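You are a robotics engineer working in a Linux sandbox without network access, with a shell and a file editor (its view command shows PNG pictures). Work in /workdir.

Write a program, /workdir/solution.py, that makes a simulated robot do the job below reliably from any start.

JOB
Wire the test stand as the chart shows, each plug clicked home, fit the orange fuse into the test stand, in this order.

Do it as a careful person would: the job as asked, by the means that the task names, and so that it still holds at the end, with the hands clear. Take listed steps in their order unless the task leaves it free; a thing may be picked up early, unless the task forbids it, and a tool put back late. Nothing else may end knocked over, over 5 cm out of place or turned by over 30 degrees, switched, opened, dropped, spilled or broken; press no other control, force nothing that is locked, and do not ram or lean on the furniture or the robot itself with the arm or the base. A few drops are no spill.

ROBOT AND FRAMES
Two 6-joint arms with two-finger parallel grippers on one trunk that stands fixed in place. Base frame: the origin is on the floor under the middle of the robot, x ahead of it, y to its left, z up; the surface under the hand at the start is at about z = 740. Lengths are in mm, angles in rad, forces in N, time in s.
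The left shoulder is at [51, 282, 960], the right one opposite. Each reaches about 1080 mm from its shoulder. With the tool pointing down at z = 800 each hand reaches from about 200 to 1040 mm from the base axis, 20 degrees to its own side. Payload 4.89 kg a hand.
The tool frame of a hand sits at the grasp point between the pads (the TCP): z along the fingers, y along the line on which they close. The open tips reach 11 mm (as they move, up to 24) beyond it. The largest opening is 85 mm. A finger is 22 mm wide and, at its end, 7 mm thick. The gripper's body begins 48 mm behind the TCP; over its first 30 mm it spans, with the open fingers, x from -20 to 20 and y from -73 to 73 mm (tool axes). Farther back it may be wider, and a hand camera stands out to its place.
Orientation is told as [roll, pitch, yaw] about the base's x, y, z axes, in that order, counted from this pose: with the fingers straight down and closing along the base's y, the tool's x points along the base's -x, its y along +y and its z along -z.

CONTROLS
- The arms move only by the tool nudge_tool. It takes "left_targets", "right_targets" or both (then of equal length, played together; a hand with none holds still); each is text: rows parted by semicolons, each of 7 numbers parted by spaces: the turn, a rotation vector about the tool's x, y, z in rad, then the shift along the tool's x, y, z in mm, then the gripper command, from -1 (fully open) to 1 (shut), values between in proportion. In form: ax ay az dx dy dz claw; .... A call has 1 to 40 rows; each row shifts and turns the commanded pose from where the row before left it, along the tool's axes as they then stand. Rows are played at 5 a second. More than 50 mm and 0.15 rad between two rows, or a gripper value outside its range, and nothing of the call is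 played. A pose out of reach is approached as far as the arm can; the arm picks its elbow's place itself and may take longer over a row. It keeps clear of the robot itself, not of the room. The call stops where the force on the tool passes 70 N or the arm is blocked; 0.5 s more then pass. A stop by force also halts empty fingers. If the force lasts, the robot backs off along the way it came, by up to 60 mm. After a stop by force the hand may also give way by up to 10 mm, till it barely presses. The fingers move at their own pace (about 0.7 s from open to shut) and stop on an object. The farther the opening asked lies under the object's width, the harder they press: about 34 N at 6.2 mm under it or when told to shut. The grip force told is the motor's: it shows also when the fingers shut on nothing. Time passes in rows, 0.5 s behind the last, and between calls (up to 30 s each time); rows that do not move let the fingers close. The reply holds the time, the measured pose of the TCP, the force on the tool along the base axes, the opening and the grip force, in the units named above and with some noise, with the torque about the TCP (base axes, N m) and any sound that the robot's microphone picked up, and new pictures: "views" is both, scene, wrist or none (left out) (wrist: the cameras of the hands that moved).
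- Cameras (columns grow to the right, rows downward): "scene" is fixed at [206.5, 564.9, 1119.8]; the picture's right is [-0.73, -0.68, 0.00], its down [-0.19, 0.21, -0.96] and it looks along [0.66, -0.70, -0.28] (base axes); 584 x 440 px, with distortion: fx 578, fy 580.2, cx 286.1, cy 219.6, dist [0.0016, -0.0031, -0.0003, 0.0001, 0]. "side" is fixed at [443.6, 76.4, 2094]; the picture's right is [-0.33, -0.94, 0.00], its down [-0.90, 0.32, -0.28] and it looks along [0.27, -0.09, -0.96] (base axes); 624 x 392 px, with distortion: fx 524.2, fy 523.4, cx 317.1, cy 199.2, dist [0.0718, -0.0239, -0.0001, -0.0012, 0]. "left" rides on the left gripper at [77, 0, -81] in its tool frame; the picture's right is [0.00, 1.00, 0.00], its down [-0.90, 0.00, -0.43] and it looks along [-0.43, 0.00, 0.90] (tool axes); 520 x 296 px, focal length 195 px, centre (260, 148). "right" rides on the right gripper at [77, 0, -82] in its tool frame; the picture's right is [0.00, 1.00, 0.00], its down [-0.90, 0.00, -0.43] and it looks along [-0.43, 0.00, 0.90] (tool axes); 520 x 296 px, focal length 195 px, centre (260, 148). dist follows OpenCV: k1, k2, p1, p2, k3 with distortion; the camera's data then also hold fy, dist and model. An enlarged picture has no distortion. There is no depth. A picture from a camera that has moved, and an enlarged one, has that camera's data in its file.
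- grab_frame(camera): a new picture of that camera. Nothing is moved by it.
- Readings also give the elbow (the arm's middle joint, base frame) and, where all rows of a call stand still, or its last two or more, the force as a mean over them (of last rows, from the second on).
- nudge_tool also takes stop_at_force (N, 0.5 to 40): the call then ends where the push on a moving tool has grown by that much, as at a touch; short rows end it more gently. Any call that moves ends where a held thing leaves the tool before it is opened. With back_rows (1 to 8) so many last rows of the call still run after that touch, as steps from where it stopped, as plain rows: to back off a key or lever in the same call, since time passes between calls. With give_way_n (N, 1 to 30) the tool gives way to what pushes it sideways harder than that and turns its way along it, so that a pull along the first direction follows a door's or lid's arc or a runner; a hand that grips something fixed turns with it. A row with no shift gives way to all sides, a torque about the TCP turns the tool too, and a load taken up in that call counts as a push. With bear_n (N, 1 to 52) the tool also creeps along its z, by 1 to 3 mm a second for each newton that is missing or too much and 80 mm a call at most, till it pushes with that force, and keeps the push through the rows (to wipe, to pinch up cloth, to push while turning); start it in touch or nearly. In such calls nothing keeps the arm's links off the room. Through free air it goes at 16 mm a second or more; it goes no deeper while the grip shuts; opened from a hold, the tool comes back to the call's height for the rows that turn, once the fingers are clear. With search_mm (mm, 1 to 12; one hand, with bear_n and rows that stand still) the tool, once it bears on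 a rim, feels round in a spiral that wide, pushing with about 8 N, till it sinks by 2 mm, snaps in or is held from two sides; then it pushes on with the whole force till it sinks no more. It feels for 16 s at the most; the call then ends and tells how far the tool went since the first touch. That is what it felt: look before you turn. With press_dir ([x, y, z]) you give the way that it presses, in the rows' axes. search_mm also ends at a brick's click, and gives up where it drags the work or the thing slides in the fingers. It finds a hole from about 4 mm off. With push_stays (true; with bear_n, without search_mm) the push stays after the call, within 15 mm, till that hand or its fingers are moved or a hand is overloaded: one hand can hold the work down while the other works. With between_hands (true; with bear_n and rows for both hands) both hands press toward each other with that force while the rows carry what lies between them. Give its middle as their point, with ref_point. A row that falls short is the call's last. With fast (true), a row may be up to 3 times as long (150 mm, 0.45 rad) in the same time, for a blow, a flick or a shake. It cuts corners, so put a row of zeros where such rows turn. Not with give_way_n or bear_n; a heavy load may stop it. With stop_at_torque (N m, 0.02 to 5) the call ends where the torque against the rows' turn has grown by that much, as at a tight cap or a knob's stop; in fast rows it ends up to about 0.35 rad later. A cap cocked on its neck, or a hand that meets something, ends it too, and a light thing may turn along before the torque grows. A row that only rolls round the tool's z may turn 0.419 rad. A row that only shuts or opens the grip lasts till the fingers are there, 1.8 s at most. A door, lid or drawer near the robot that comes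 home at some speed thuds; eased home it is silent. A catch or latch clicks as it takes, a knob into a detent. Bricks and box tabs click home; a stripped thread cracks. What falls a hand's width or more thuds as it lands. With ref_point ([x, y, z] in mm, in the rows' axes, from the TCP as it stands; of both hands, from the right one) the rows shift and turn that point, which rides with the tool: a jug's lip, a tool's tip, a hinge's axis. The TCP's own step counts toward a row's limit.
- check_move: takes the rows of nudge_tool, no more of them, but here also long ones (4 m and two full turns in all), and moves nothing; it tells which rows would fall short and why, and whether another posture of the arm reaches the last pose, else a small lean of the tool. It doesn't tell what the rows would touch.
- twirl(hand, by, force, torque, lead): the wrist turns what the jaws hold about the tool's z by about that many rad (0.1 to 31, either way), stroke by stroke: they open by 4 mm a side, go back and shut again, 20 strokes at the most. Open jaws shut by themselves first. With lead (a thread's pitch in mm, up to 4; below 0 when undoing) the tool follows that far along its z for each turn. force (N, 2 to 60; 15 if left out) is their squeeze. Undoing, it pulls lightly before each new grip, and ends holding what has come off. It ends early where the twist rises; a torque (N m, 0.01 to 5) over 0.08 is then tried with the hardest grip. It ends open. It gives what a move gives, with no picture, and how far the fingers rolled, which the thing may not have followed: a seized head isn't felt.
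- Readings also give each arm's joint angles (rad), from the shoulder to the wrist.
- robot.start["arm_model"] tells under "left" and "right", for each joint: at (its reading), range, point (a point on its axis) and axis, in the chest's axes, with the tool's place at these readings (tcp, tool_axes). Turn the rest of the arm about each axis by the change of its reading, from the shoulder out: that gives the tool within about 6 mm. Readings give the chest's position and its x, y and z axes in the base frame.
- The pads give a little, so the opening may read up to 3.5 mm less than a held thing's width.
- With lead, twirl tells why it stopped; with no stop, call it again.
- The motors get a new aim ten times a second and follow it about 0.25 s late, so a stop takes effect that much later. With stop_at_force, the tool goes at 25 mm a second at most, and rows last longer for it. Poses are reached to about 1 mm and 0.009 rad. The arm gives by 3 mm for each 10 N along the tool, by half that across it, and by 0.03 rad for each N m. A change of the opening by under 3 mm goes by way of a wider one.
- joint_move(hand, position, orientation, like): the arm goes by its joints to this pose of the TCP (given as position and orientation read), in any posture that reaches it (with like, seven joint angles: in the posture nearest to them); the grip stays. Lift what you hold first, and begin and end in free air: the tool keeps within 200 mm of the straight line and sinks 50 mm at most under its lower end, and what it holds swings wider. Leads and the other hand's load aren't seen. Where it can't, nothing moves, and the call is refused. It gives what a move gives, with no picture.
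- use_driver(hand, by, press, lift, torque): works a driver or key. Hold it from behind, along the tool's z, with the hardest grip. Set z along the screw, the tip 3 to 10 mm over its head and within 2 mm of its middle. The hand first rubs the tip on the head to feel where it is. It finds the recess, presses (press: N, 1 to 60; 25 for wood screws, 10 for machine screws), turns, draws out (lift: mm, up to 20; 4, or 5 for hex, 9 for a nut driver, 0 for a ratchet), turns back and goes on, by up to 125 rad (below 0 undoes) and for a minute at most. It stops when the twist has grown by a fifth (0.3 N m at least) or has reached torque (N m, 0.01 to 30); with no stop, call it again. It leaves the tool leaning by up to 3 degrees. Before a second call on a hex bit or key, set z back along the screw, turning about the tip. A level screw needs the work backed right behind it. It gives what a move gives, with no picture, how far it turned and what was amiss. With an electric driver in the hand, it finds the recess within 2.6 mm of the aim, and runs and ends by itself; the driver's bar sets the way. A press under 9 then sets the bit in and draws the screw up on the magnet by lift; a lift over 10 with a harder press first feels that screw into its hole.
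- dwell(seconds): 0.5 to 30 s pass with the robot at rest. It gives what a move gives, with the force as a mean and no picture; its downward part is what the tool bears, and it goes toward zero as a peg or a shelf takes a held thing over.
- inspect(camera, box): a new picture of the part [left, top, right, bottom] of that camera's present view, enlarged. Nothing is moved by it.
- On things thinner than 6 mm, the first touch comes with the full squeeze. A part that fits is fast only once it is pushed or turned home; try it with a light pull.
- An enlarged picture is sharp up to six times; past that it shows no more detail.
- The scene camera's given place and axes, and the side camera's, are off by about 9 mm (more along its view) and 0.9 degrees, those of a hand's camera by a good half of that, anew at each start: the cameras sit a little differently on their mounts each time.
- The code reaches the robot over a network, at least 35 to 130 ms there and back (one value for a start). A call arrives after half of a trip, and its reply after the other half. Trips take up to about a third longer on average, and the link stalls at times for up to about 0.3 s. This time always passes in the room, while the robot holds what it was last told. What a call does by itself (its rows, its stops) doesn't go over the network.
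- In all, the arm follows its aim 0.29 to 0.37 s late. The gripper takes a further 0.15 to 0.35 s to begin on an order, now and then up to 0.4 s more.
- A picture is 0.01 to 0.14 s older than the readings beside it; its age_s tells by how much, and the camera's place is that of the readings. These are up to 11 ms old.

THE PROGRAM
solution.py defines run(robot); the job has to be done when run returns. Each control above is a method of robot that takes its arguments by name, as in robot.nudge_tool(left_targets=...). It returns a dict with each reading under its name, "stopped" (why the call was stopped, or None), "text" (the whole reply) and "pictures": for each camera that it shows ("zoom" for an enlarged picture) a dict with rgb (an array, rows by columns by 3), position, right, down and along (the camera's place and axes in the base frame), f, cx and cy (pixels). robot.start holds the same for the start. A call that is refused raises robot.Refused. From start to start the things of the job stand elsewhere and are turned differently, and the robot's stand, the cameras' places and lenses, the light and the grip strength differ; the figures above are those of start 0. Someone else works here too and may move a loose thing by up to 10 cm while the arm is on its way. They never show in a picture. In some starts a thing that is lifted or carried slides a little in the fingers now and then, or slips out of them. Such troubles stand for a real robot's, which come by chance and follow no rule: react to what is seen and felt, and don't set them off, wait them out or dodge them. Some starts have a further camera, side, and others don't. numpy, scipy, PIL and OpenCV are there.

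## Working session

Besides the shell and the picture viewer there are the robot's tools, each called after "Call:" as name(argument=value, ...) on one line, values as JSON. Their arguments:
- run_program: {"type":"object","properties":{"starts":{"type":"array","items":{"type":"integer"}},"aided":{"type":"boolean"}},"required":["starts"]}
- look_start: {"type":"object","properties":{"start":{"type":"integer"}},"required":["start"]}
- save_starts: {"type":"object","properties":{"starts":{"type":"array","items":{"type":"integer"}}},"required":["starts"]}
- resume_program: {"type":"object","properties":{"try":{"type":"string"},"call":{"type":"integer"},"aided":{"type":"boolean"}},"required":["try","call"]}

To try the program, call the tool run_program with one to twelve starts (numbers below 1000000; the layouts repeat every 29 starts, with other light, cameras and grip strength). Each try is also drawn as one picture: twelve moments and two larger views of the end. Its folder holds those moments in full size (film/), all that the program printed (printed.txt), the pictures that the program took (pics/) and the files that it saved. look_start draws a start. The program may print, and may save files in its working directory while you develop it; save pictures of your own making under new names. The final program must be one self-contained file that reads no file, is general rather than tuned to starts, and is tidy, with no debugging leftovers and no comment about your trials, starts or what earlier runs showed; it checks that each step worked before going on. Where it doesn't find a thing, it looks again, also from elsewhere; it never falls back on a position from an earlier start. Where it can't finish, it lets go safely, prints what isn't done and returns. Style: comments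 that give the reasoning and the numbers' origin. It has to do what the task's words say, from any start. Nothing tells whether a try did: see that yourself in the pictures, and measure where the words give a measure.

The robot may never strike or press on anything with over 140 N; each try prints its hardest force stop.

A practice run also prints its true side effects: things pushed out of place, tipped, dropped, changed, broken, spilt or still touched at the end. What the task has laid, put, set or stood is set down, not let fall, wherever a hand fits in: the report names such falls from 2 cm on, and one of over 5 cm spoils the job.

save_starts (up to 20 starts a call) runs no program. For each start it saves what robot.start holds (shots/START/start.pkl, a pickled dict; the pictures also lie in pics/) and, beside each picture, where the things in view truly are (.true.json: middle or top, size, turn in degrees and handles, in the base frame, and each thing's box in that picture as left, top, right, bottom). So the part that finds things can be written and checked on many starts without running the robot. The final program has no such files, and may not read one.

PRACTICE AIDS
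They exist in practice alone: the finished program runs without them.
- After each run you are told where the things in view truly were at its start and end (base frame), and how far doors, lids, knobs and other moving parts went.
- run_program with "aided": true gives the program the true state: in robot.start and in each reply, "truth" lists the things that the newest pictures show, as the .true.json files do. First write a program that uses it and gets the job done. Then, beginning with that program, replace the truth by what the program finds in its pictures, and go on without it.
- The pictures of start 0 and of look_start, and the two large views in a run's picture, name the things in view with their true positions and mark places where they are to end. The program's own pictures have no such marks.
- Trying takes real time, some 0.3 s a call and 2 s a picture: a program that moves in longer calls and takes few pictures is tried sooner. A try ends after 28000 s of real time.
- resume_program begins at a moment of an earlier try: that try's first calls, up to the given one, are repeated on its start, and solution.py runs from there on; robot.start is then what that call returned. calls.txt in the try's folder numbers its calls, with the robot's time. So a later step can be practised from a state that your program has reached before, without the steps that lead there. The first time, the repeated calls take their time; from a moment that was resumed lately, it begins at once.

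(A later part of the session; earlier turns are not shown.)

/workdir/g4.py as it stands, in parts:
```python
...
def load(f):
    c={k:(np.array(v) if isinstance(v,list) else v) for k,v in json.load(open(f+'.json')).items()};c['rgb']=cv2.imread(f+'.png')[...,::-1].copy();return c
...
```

View /workdir/v/a.png

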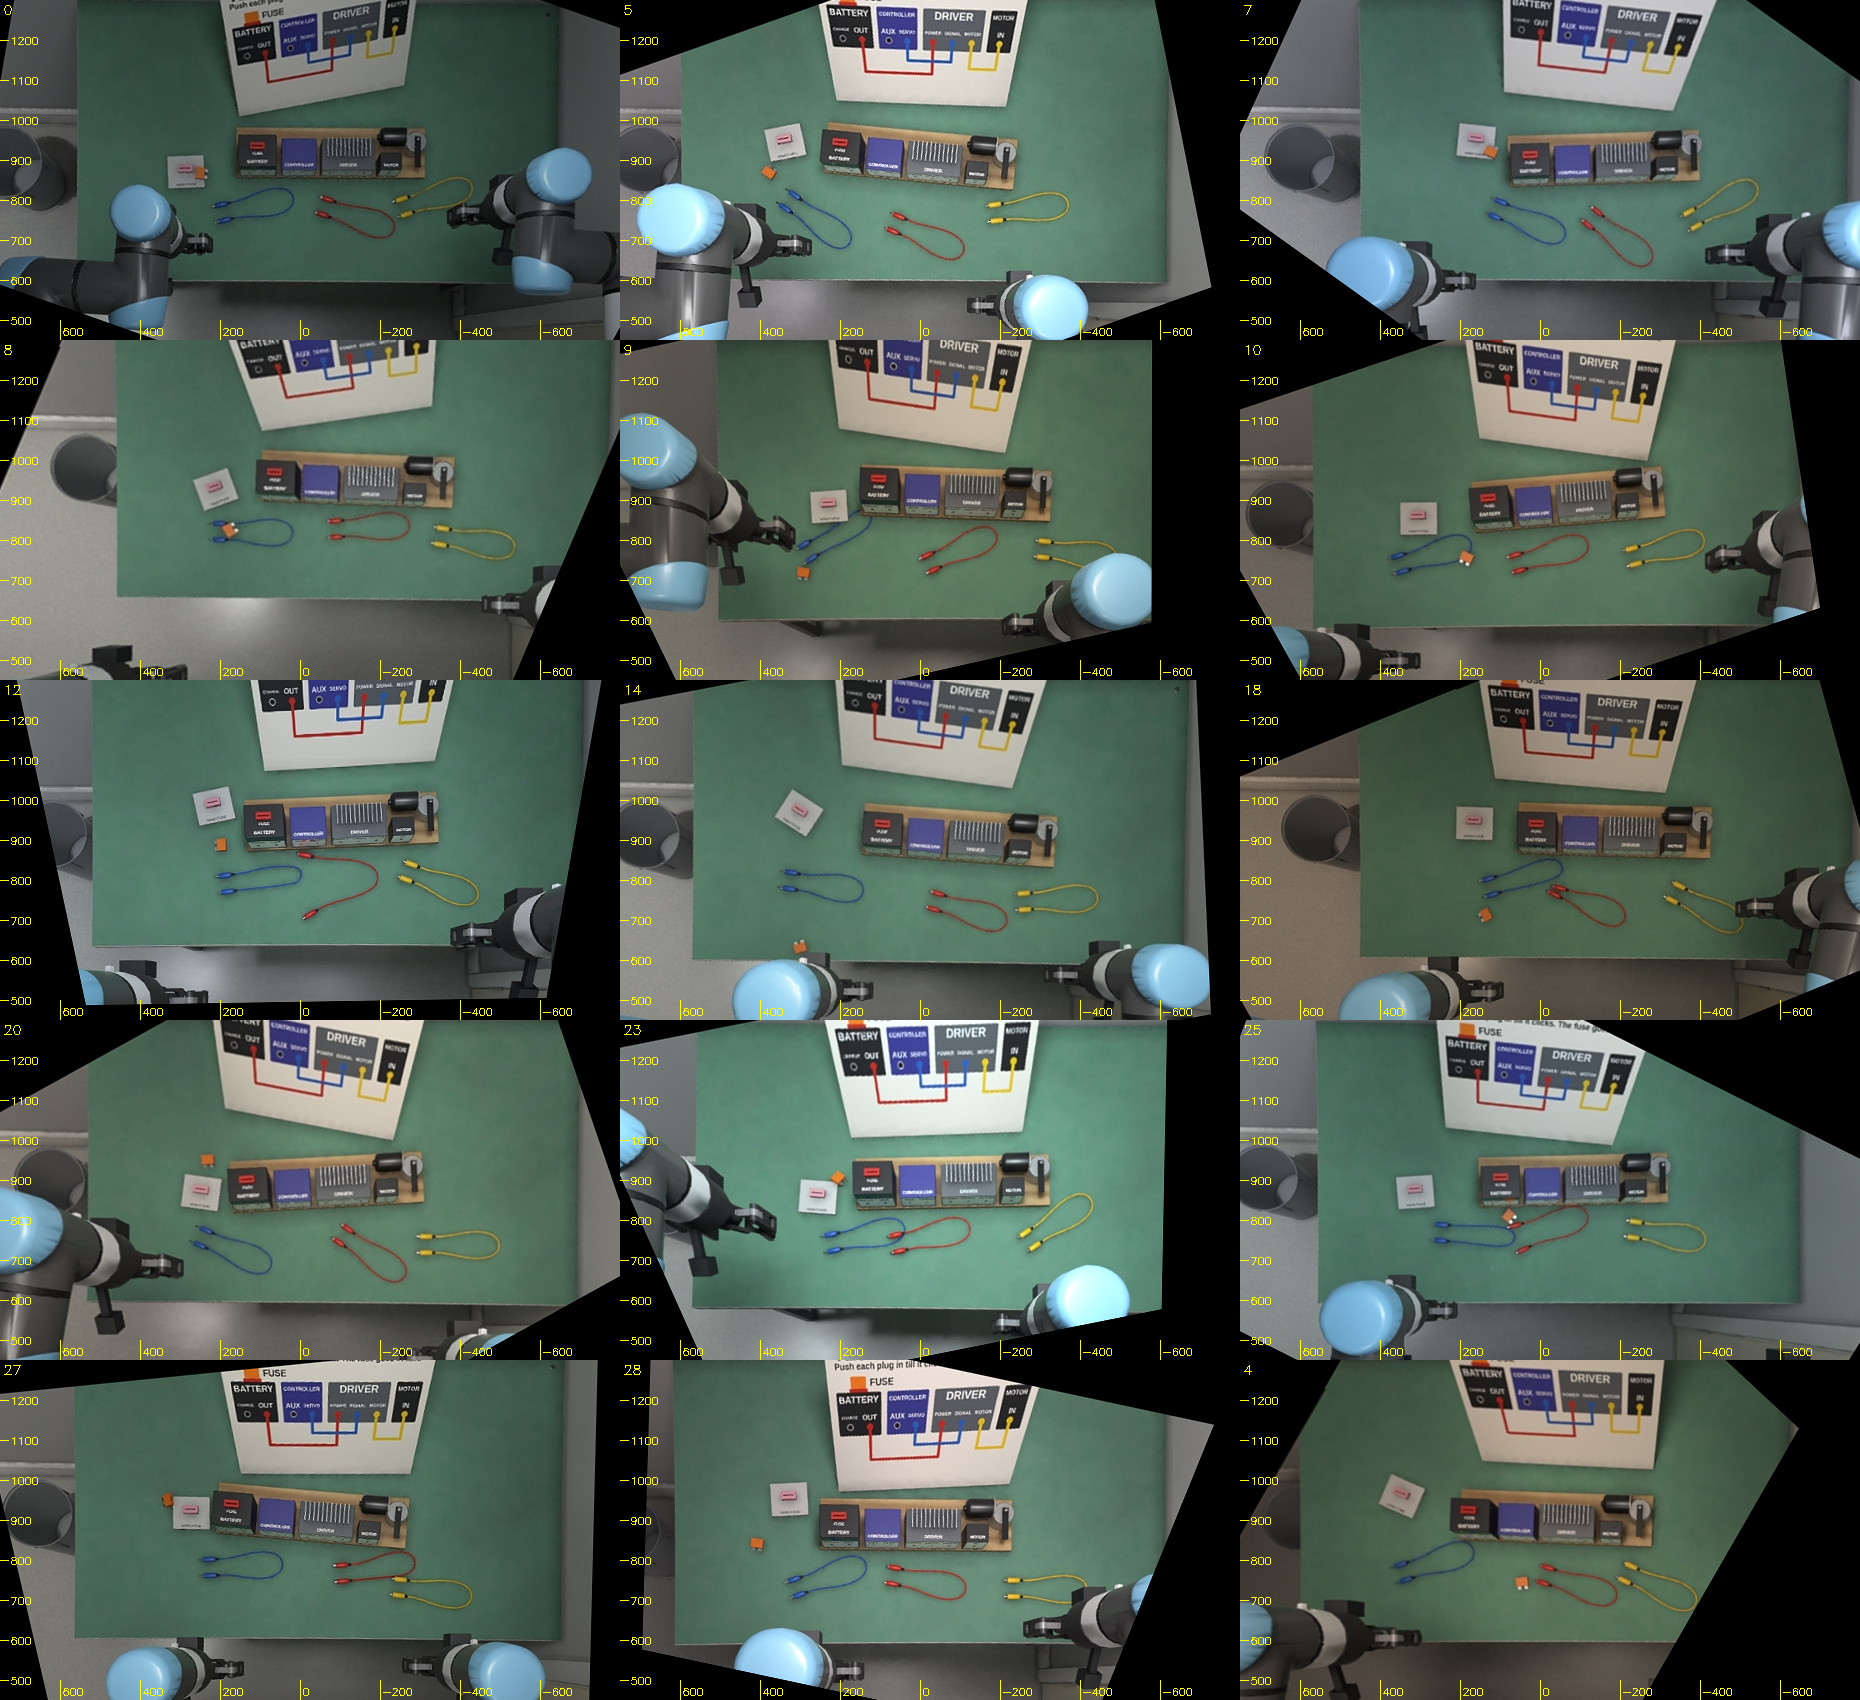

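```bash
cd /workdir; mkdir -p src; cat > src/1_model.py <<'E'
"""Wire the test stand as its chart shows, then fit the orange fuse.

The painted sockets of the stand serve as a target that fixes both the stand's place and the
mounts of the hand cameras. Each plug, and last the fuse, is then measured from three sides,
gripped where the fingers are free, measured again in the hand, pushed home and tried with a
light pull. What can't be gripped as it lies is first moved to where it can.

Lengths are in mm, forces in N, angles in degrees unless rad is said. Poses are 4 x 4 matrices.
"""
from collections import namedtuple
from itertools import combinations, product

import cv2
import numpy as np
from scipy.optimize import least_squares
from scipy.spatial.transform import Rotation

# ---- The things, as measured in enlarged pictures ----------------------------------------------
# Stand frame: origin on the table under the middle of the socket face, x into the stand,
# y to the left, z up.
NOMINAL_TABLE = 740.0
SOCKETS = {"CHARGE": 203.0, "OUT": 161.0, "AUX": 103.0, "SERVO": 63.0,
           "POWER": 7.0, "SIGNAL": -35.0, "MOTOR": -77.0, "IN": -137.0}
SOCKET_Z = 42.1
HOLES = np.array([[0.0, y, SOCKET_Z] for y in SOCKETS.values()])
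HOLDER = np.array([46.2, 182.0, 100.0])      # middle of the slot's mouth; the slot runs along y
STAND_BOXES = [((-3, -235, 0), (122, 235, 16)),         # board
               ((0, 138, 16), (72, 226, 91)),           # battery
               ((38, 165, 91), (55, 199, 100)),         # fuse holder
               ((0, -163, 16), (90, 124, 70)),          # controller, driver, motor terminal
               ((25, -90, 70), (90, 20, 88)),           # cooling fins
               ((0, -230, 16), (120, -95, 85))]         # motor and its lever
WALL_Y = -580.0                                         # the table ends at a wall on the right
UP = np.array([0.0, 0.0, 1.0])


class Setback(Exception):
    """A step did not work, but may if it is begun again with a fresh look."""


class GiveUp(Exception):
    """The job can't be finished."""


# ---- Geometry ----------------------------------------------------------------------------------
def pose(turn=np.eye(3), at=(0, 0, 0)):
    result = np.eye(4)
    result[:3, :3], result[:3, 3] = turn, at
    return result


def offset(six):
    """The pose of a shift (mm) and a rotation vector (degrees)."""
    return pose(Rotation.from_rotvec(np.array(six[3:], float), degrees=True).as_matrix(), six[:3])


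def shifted(frame, by):
    return pose(frame[:3, :3], frame[:3, 3] + by)


def to_world(frame, points):
    return np.asarray(points, float) @ frame[:3, :3].T + frame[:3, 3]


def to_local(frame, points):
    return (np.asarray(points, float) - frame[:3, 3]) @ frame[:3, :3]


def unit(vector):
    return vector / np.linalg.norm(vector, axis=-1, keepdims=True)


def wrap(angle):
    return (angle + 180.0) % 360.0 - 180.0


def heading(vector):
    return np.degrees(np.arctan2(vector[1], vector[0]))


def level(yaw, at=(0, 0, 0)):
    return offset([*at, 0, 0, yaw])


FINGERS_DOWN = np.diag([-1.0, 1.0, -1.0])


def tool_pose(at, yaw=0.0, tilt=0.0, roll=0.0):
    """A hand pose. With tilt > 0 the fingers point away from the camera's side, toward yaw."""
    turn = Rotation.from_euler("xyz", [roll, -tilt, yaw], degrees=True).as_matrix()
    return pose(turn @ FINGERS_DOWN, at)


def tool_angles(frame):
    roll, pitch, yaw = Rotation.from_matrix(frame[:3, :3] @ FINGERS_DOWN).as_euler("xyz", True)
    return np.array([yaw, -pitch, roll])


def grid(*axes):
    return np.stack(np.meshgrid(*axes, indexing="ij"), -1)


def corners(low, high):
    return np.array(list(product(*zip(low, high))), float)


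def box_distance(points, low, high):
    """Distance of points from a box along its worst axis; below 0 inside."""
    return np.maximum(np.subtract(low, points), points - np.asarray(high)).max(-1)


E
cat > src/2_hand.py <<'E'
# ---- Pictures ----------------------------------------------------------------------------------
PICTURE = np.array([520.0, 296.0])
CLEAR_ROWS = 176             # the open fingers fill a hand camera's picture below this row
AIM_ROW_ANGLE = 14.0         # so targets are put this far above the optical axis


class View:
    """A picture with its camera. `told` is the camera pose as given, `frame` the corrected one."""

    def __init__(self, picture, fix):
        axes = Rotation.from_matrix(np.array([picture[k] for k in ("right", "down", "along")]).T)
        self.told = pose(axes.as_matrix(), picture["position"])
        self.frame = self.told @ fix
        self.f = picture["f"]
        self.centre = np.array([picture["cx"], picture["cy"]]) - 0.5    # pixel middles are whole
        self.rgb = np.asarray(picture["rgb"], np.float32)

    def project(self, points, frame=None):
        local = to_local(self.frame if frame is None else frame, points)
        return self.centre + self.f * local[..., :2] / np.maximum(local[..., 2:], 1.0)

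    def onto_level(self, pixels, z):
        """Where the rays of these pixels meet the height z."""
        flat = (pixels - self.centre) / self.f
        rays = np.concatenate([flat, np.ones_like(flat[..., :1])], -1) @ self.frame[:3, :3].T
        return self.frame[:3, 3] + rays * (z - self.frame[2, 3]) / rays[..., 2:]

    def scale(self, point):
        """Pixels per mm at a point."""
        return self.f / to_local(self.frame, point)[2]

    def sample(self, image, points, outside=0.0):
        return sample(image, self.project(points), outside)


def sample(image, pixels, outside=0.0):
    maps = pixels.reshape(pixels.shape[0], -1, 2).astype(np.float32)
    values = cv2.remap(image, maps, None, cv2.INTER_LINEAR, borderValue=(outside,) * 3)
    return values.reshape(pixels.shape[:-1] + image.shape[2:])


# ---- An arm with its hand and camera -----------------------------------------------------------
WIDEST = 85.0
TRAVEL = 140.0               # TCP height at which fingers and camera clear the 100 mm stand
MAX_ROWS = 40


class Hand:
    def __init__(self, robot, name):
        self.robot, self.name = robot, name
        self.side = 1 if name == "left" else -1
        self.width = WIDEST                     # the opening asked for
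        self.sounds = []
        self.read(robot.start)
        self.fix = np.eye(4)                    # told camera pose -> true one
        view = View(robot.start["pictures"][name], self.fix)
        self.mount = np.linalg.inv(self.pose) @ view.told
        self.f = view.f
        self.measure_arm(robot.start["arm_model"][name], robot.start["chest position"])

    def measure_arm(self, model, chest):
        """Link lengths of this arm, whose shoulder, elbow and first wrist axes are parallel."""
        base, shoulder, _, elbow, wrist1, wrist2, wrist3 = np.array(model["point"]) + chest
        across, toward = np.array(model["axis"][1]), np.array(model["axis"][5])
        self.base = base
        self.long_arm = sum(np.linalg.norm(np.cross(link, across))
                            for link in (elbow - shoulder, wrist1 - elbow))
        self.sideways = (wrist2 - base) @ across
        self.wrist_link = abs((wrist3 - wrist2) @ toward)
        self.tool_link = abs((np.add(model["tcp"], chest) - wrist2) @ np.array(model["axis"][6]))
        self.spin_limit = np.degrees(model["range"][6][1])

    def read(self, reply):
        roll, pitch, yaw = np.degrees(reply[self.name + "_orientation"])
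        self.pose = tool_pose(reply[self.name + "_position"], yaw, -pitch, roll)
        self.force = np.array(reply[self.name + "_ft_force"], float)
        self.opening = reply[self.name + "_opening"]
        self.stopped = reply["stopped"]
        self.sounds += [line for line in reply["text"].splitlines() if line.startswith("heard")]

    def posture(self, frame):
        """For a tool pose: mm of reach to spare, the last joint's angle, the first wrist joint."""
        wrist = frame[:3, 3] - self.tool_link * frame[:3, 2] - self.base
        pan = np.arctan2(wrist[1], wrist[0]) - np.arcsin(self.sideways / np.hypot(*wrist[:2]))
        across = np.array([-np.sin(pan), np.cos(pan), 0.0])
        link = unit(np.cross(frame[:3, 2], across))
        first = wrist - self.wrist_link * link - self.sideways * across
        spin = np.degrees(np.arctan2(-frame[:3, 1] @ link, -frame[:3, 0] @ link))
        return self.long_arm - np.linalg.norm(first), spin, self.base + first

    def angles(self, frame):
        """Yaw, tilt and roll, with the yaw unwrapped so that a turn keeps off the joint's stop."""
        angles, spin = tool_angles(frame), self.posture(frame)[1]
        angles[0] = spin + wrap(angles[0] - spin)
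        return angles

    def rows(self, waypoints, step, turn):
        claw = 1.0 - 2.0 * self.width / WIDEST
        rows, last = [], self.pose
        for goal in waypoints:
            first, final = (np.r_[p[:3, 3], self.angles(p)] for p in (last, goal))
            way = final - first
            count = max(1, np.linalg.norm(way[:3]) / step, np.linalg.norm(way[3:]) / turn)
            for state in np.linspace(first, final, int(np.ceil(count)) + 1)[1:]:
                here = tool_pose(state[:3], *state[3:])
                change = np.linalg.inv(last) @ here
                rows.append([*Rotation.from_matrix(change[:3, :3]).as_rotvec(),
                             *change[:3, 3], claw])
                last = here
        return rows

    def move(self, *waypoints, step=40.0, turn=7.0, rest=0, **options):
        """Go through the waypoints, reckoned from the measured pose. False if stopped."""
        rows = self.rows(waypoints, step, turn)
        rows += [[0.0] * 6 + [1.0 - 2.0 * self.width / WIDEST]] * rest
        for first in range(0, len(rows), MAX_ROWS):
            text = ";".join(" ".join(f"{v:.5f}" for v in row) for row in rows[first:][:MAX_ROWS])
            self.read(self.robot.nudge_tool(**{self.name + "_targets": text}, **options))
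            if self.stopped:
                return False
        return True

    def shift(self, by, **options):
        return self.move(shifted(self.pose, by), **options)

    def grip(self, width):
        self.width = width
        self.move(rest=1)

    def camera(self):
        return self.pose @ self.mount @ self.fix

    def look(self, target, zoom):
        """An enlarged picture round a point."""
        local = to_local(self.camera(), target)
        size = PICTURE / zoom
        middle = PICTURE / 2 + self.f * local[:2] / max(local[2], 1.0)
        corner = np.clip(middle - size / 2, 0, PICTURE - size)
        box = [int(v) for v in (*corner, *(corner + size))]
        return View(self.robot.inspect(camera=self.name, box=box)["pictures"]["zoom"], self.fix)

    def pose_at(self, view):
        """The tool pose by the camera's place, which agrees with the pictures to 0.1 mm."""
        return view.told @ np.linalg.inv(self.mount)

    def aim(self, camera_at, target, yaw=0.0, roll=0.0):
        """The tool pose that puts the camera at a place, with the target clear of the fingers."""
        ahead = to_local(level(yaw, camera_at), target)
        built_in = np.degrees(np.arcsin(-self.mount[0, 2]))
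        tilt = np.degrees(np.arctan2(ahead[0], -ahead[2])) + AIM_ROW_ANGLE - built_in
        frame = tool_pose((0, 0, 0), yaw, tilt, roll)
        return shifted(frame, camera_at - frame[:3, :3] @ self.mount[:3, 3])


E
cat > src/3_stand.py <<'E'
# ---- Finding the stand -------------------------------------------------------------------------
def disc(radius):
    reach = np.arange(-np.ceil(radius), np.ceil(radius) + 1)
    return (np.linalg.norm(grid(reach, reach), axis=-1) <= radius).astype(np.uint8)


def find_holes(view, stand, slack):
    """Pixels of small dark spots with pale all round, within slack of the row of sockets."""
    per_mm = 3
    ys = np.arange(-215 - 6 * slack, 215 + 6 * slack, 1 / per_mm)
    zs = np.arange(-slack - 8, slack + 8, 1 / per_mm) + SOCKET_Z
    face = to_world(stand, grid([0.0], ys, zs)[0])
    grey = cv2.GaussianBlur(view.sample(view.rgb.mean(-1), face), (0, 0), 0.35 * per_mm)
    # The holes are 4.6 and 6.6 mm wide; the plates are plain for 10 mm round them.
    ring = disc(7 * per_mm)
    inner = np.pad(disc(5.5 * per_mm), (len(ring) - len(disc(5.5 * per_mm))) // 2)
    pale = cv2.erode(grey, ring - inner, borderValue=0)
    depth = (1 - cv2.dilate(grey, disc(per_mm)) / (pale + 1)) * (pale > 20)
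    count, labels = cv2.connectedComponents((depth > 0.25).astype(np.uint8))
    found = []
    for label in range(1, count):
        row, column = np.argwhere(labels == label).mean(0).round().astype(int)
        half = len(inner) // 2
        window = np.s_[row - half:row + half + 1, column - half:column + half + 1]
        if grey[window].shape != inner.shape:
            continue
        # Only the rim's half-way level counts, so reflections inside the hole don't.
        darkness = (pale[row, column] - grey[window]) / (pale[row, column] - grey[row, column])
        weight = np.clip((darkness - 0.25) / 0.4, 0, 1) * inner
        found.append(view.project(np.tensordot(weight, face[window], 2) / weight.sum()))
    return np.reshape(found, (-1, 2))


def match_row(points, z):
    """The stand pose that puts at least six sockets on these points, or None."""
    spots = points[:, 0] + 1j * points[:, 1]
    model = 1j * HOLES[:, 1]
    best, result = 5.0, None
    for a, b in product(spots, repeat=2):
        for i, j in combinations(range(len(model)), 2):
            # The uncalibrated camera's height may be off enough to stretch the row by 6 %.
            factor = (a - b) / (model[i] - model[j])
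            if abs(abs(factor) - 1) > 0.06 or abs(np.angle(factor, deg=True)) > 40:
                continue
            origin = a - factor * model[i]
            miss = np.abs((origin + factor * model)[:, None] - spots).min(1)
            score = np.clip(1 - (miss / 4) ** 2, 0, 1).sum()
            if score > best:
                best = score
                result = level(np.angle(factor, deg=True), (origin.real, origin.imag, z))
    return result


def pair_holes(view, stand, slack):
    """The sockets seen in a view, as (points in the stand frame, pixels)."""
    pixels = find_holes(view, stand, slack)
    if not len(pixels):
        return HOLES[:0], pixels
    world = to_world(stand, HOLES)
    miss = np.linalg.norm(view.project(world)[:, None] - pixels, axis=-1)
    seen = miss.min(1) < slack * view.scale(world.mean(0))
    return HOLES[seen], pixels[miss.argmin(1)[seen]]


def adjust(stand, sightings, hands):
    """Stand pose and camera fixes that best explain (hand, view, points, pixels) sightings."""
    # The mounts are off by about 5 mm and 0.5 degrees; a hole is found to about 0.25 pixels.
    spread = np.r_[[30.0] * 4, np.tile([4.0] * 3 + [0.5] * 3, len(hands))]

    def unpack(x):
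        fixes = {hand: offset(x[4 + 6 * i:10 + 6 * i]) for i, hand in enumerate(hands)}
        return stand @ level(x[3], x[:3]), fixes

    def misses(x):
        place, fixes = unpack(x)
        return np.concatenate([
            (view.project(to_world(place, points), view.told @ fixes[hand]) - pixels).ravel()
            for hand, view, points, pixels in sightings])

    x = least_squares(lambda x: np.r_[misses(x) / 0.25, x / spread], np.zeros(len(spread)),
                      loss="soft_l1", f_scale=2.0).x
    return *unpack(x), np.median(np.abs(misses(x)))


E
cat > src/6_job.py <<'E'
# ---- The job -----------------------------------------------------------------------------------
class Job:
    def __init__(self, robot):
        self.robot = robot
        self.hands = self.left, self.right = Hand(robot, "left"), Hand(robot, "right")
        self.active = None
        self.stand = level(0, (850, -70, NOMINAL_TABLE))     # only to aim the first look

    @property
    def table(self):
        return self.stand[2, 3]

    # -- Getting about --
    def spare_reach(self, hand, frame):
        """mm of reach to spare at a tool pose; below 0 also at the joint's stop or the wall."""
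        spare, spin, wrist = hand.posture(frame)
        off_wall = to_local(self.stand, wrist)[1] - WALL_Y - 70     # the joint's housing
        return spare if abs(spin) < hand.spin_limit - 8 and off_wall > 0 else -1.0

    def over(self, frame, height=TRAVEL):
        return shifted(frame, UP * max(0.0, self.table + height - frame[2, 3]))

    def travel(self, hand, goal):
        """Take the empty hand to a pose, by a way that is above everything on the table."""
        if self.active is not hand:
            self.park()
            self.active = hand
        if not hand.move(self.over(hand.pose), self.over(goal), goal):
            raise Setback(f"the {hand.name} arm was stopped: {hand.stopped}")

    def park(self):
        """Draw back the arm that was at work (at first, both), so that the other has room."""
        for hand in self.hands if self.active is None else [self.active]:
            hand.move(self.over(hand.pose), tool_pose((450, 300 * hand.side, self.table + 280)))

    def view_from(self, hand, target, camera_offset, yaw=0.0, roll=0.0):
        """Bring the camera to an offset from the target, or as near to that as the arm reaches."""
        hand.width = WIDEST
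        camera_at = target + camera_offset
        back = unit((hand.base - camera_at) * [1, 1, 0])
        for retreat in range(0, 400, 10):
            frame = self.over(hand.aim(camera_at + retreat * back, target, yaw, roll))
            if self.spare_reach(hand, frame) > 15:
                return self.travel(hand, frame)
        raise Setback("no view in reach")

    # -- The stand --
    def find_stand(self):
        for hand, y in ((self.left, 0), (self.right, -150), (self.left, 150)):
            guess = level(0, (850, y - 70, self.table))
            middle = to_world(guess, (0, 70, SOCKET_Z))
            self.view_from(hand, middle, (-260, 0, 190))
            points = []
            for along in (-180, 0, 180):
                view = hand.look(middle + (0, along, 0), 2.5)
                points += list(view.onto_level(find_holes(view, guess, 45), middle[2]))
            found = match_row(np.reshape(points, (-1, 3)), self.table)
            if found is not None:
                self.stand = found
                return
        raise GiveUp("the test stand was not found")

    def calibrate(self):
        """Fix stand and camera mounts together. Only turns between views tell them apart."""
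        sightings = []
        for hand, middle in ((self.left, 100), (self.right, -40)):
            for bearing, rise, roll, along in ((0, 110, 0, 30), (-40, 150, -15, 0),
                                               (0, 190, 15, -30), (35, 140, 0, 0)):
                yaw = heading(self.stand[:3, 0]) + bearing * hand.side
                target = to_world(self.stand, (0, middle + along * hand.side, SOCKET_Z))
                away = to_world(level(yaw), (-np.sqrt(215 ** 2 - rise ** 2), 0, rise))
                self.view_from(hand, target, away, yaw, roll * hand.side)
                view = hand.look(target, 2.2)
                sightings.append((hand, view, *pair_holes(view, self.stand, 18)))
        self.stand, fixes, miss = adjust(self.stand, sightings, self.hands)
        for hand in self.hands:
            hand.fix = fixes[hand]
        print("stand", self.stand[:3, 3].round(1), round(heading(self.stand[:3, 0]), 2), "miss", round(miss, 2), [len(s[2]) for s in sightings])


E
cat > dev_rec.py <<'E'

import pickle, time
np.set_printoptions(precision=2,suppress=True,linewidth=160)
class Recorder:
    def __init__(s,robot):
        s.r=robot;s.Refused=robot.Refused;s.start=robot.start;s.log=[('start',{},s.strip(robot.start))];s.truth=robot.start.get('truth')
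    def strip(s,r):
        r=dict(r);r['pictures']={c:{k:v for k,v in p.items() if k!='rgb'} for c,p in r.get('pictures',{}).items()};return r
    def __getattr__(s,n):
        def f(**kw):
            r=getattr(s.r,n)(**kw);s.log.append((n,kw,s.strip(r)));s.truth=r.get('truth',s.truth);return r
        return f
    def save(s): pickle.dump(s.log,open('log.pkl','wb'))
_run=run
def run(robot):
    rec=Recorder(robot);t=time.time()
    try:_run(rec)
    finally:
        rec.save();print('real',round(time.time()-t),'cpu',round(time.process_time()))
E
cat > e1.py <<'E'
def run(robot):
    J=Job(robot);T=robot.start['truth']
    J.find_stand();print(J.stand[:3,3],heading(J.stand[:3,0]))
    J.calibrate()
    print([t for t in T if t['name']=='test stand'])
    for h,v in ((J.right,-330),(J.right,-30),(J.left,30),(J.left,330)):
        t=to_world(J.stand,(-90 if v<300 else -50,v,0));J.view_from(h,t,(-80,0,320));h.look(t,1.7)
    T=robot.truth
    for t in T:
        if 'plug' in t['name'] or t['name']=='orange fuse':
            c=np.array(t['centre'])
            if t['name']!='orange fuse' and any(o['name']==t['name'] and o['centre'][0]>c[0] for o in T): continue
            h=J.left if c[1]>-60 else J.right
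            for o in ((-50,75,210),(-50,-75,210),(-150,0,190)):
                J.view_from(h,c,o);h.look(c,2.6)
E
cat src/*.py e1.py dev_rec.py > solution.py; python3 -c "
import pickle,numpy as np
exec(open('solution.py').read())
class R: start=pickle.load(open('shots/0/start.pkl','rb'))
h=Hand(R,'left');print(h.long_arm,h.sideways,h.wrist_link,h.tool_link,h.posture(h.pose))
r=Hand(R,'right');print(r.posture(r.pose))
for r,pics in pickle.load(open('runs/004_start0/geo.pkl','rb')):
    h.read(r);print(h.posture(h.pose)[:2],np.degrees(r['left_joint angles'][6]),h.long_arm-np.sqrt(425**2+392**2+2*425*392*np.cos(r['left_joint angles'][3])),[len(pair_holes(View(p,np.eye(4)),level(0,(855,-76,740)),18)[0]) for p in pics])
print(h.posture(tool_pose((913,122.8,921))))
"
```

```text
816.9750788258411 -133.99715999999998 99.97353999999996 242.02182 (np.float64(223.92693771927338), np.float64(3.525994056645428), array([ 522.76,  391.29, 1329.92]))
(np.float64(197.13140563978902), np.float64(3.154209786234493), array([ 563.32, -447.93, 1320.9 ]))
(np.float64(261.8379270027026), np.float64(18.270019539975245)) 18.22005788516018 261.7651289841107 [8, 4, 5]
(np.float64(238.95905199599315), np.float64(-14.540937063932793)) -14.495832216809827 238.85646116288365 [6, 4, 4]
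(np.float64(134.9818168017507), np.float64(57.10544217687599)) 57.181187954056156 134.6894536300921 [7, 4, 4, 3]
(np.float64(192.84168659525324), np.float64(23.35404601438135)) 23.376678041337588 192.52592709825365 [8, 3, 3]
(np.float64(100.64606691068957), np.float64(30.172860035969457)) 30.194875803394385 100.20690684309398 [7, 3, 3]
(np.float64(124.80916317519166), np.float64(5.662934481041386)) 5.672282171795151 124.76239106480091 [6, 4, 3]
(np.float64(97.8461550152847), np.float64(43.7695199504311)) 43.773975547994894 97.86975862178019 [8, 5, 3]
(np.float64(141.45243602731966), np.float64(17.361475435530856)) 17.417916971977025 141.4990568433626 [8, 4, 4]
(np.float64(100.24459480654468), np.float64(13.854117243320527)) 13.80828286265284 100.20690684309398 [6, 0]
(np.float64(191.28583914739966), np.float64(12.137115383089277)) 12.08940947726037 191.21263027962493 [5, 0]
(np.float64(135.72661969325304), np.float64(-29.87672219327101)) -29.908396905828972 135.81380411609678 [2, 0]
(np.float64(-1.7585623792166416), np.float64(10.666885563993233), array([ 839.56,  272.99, 1163.02]))
```

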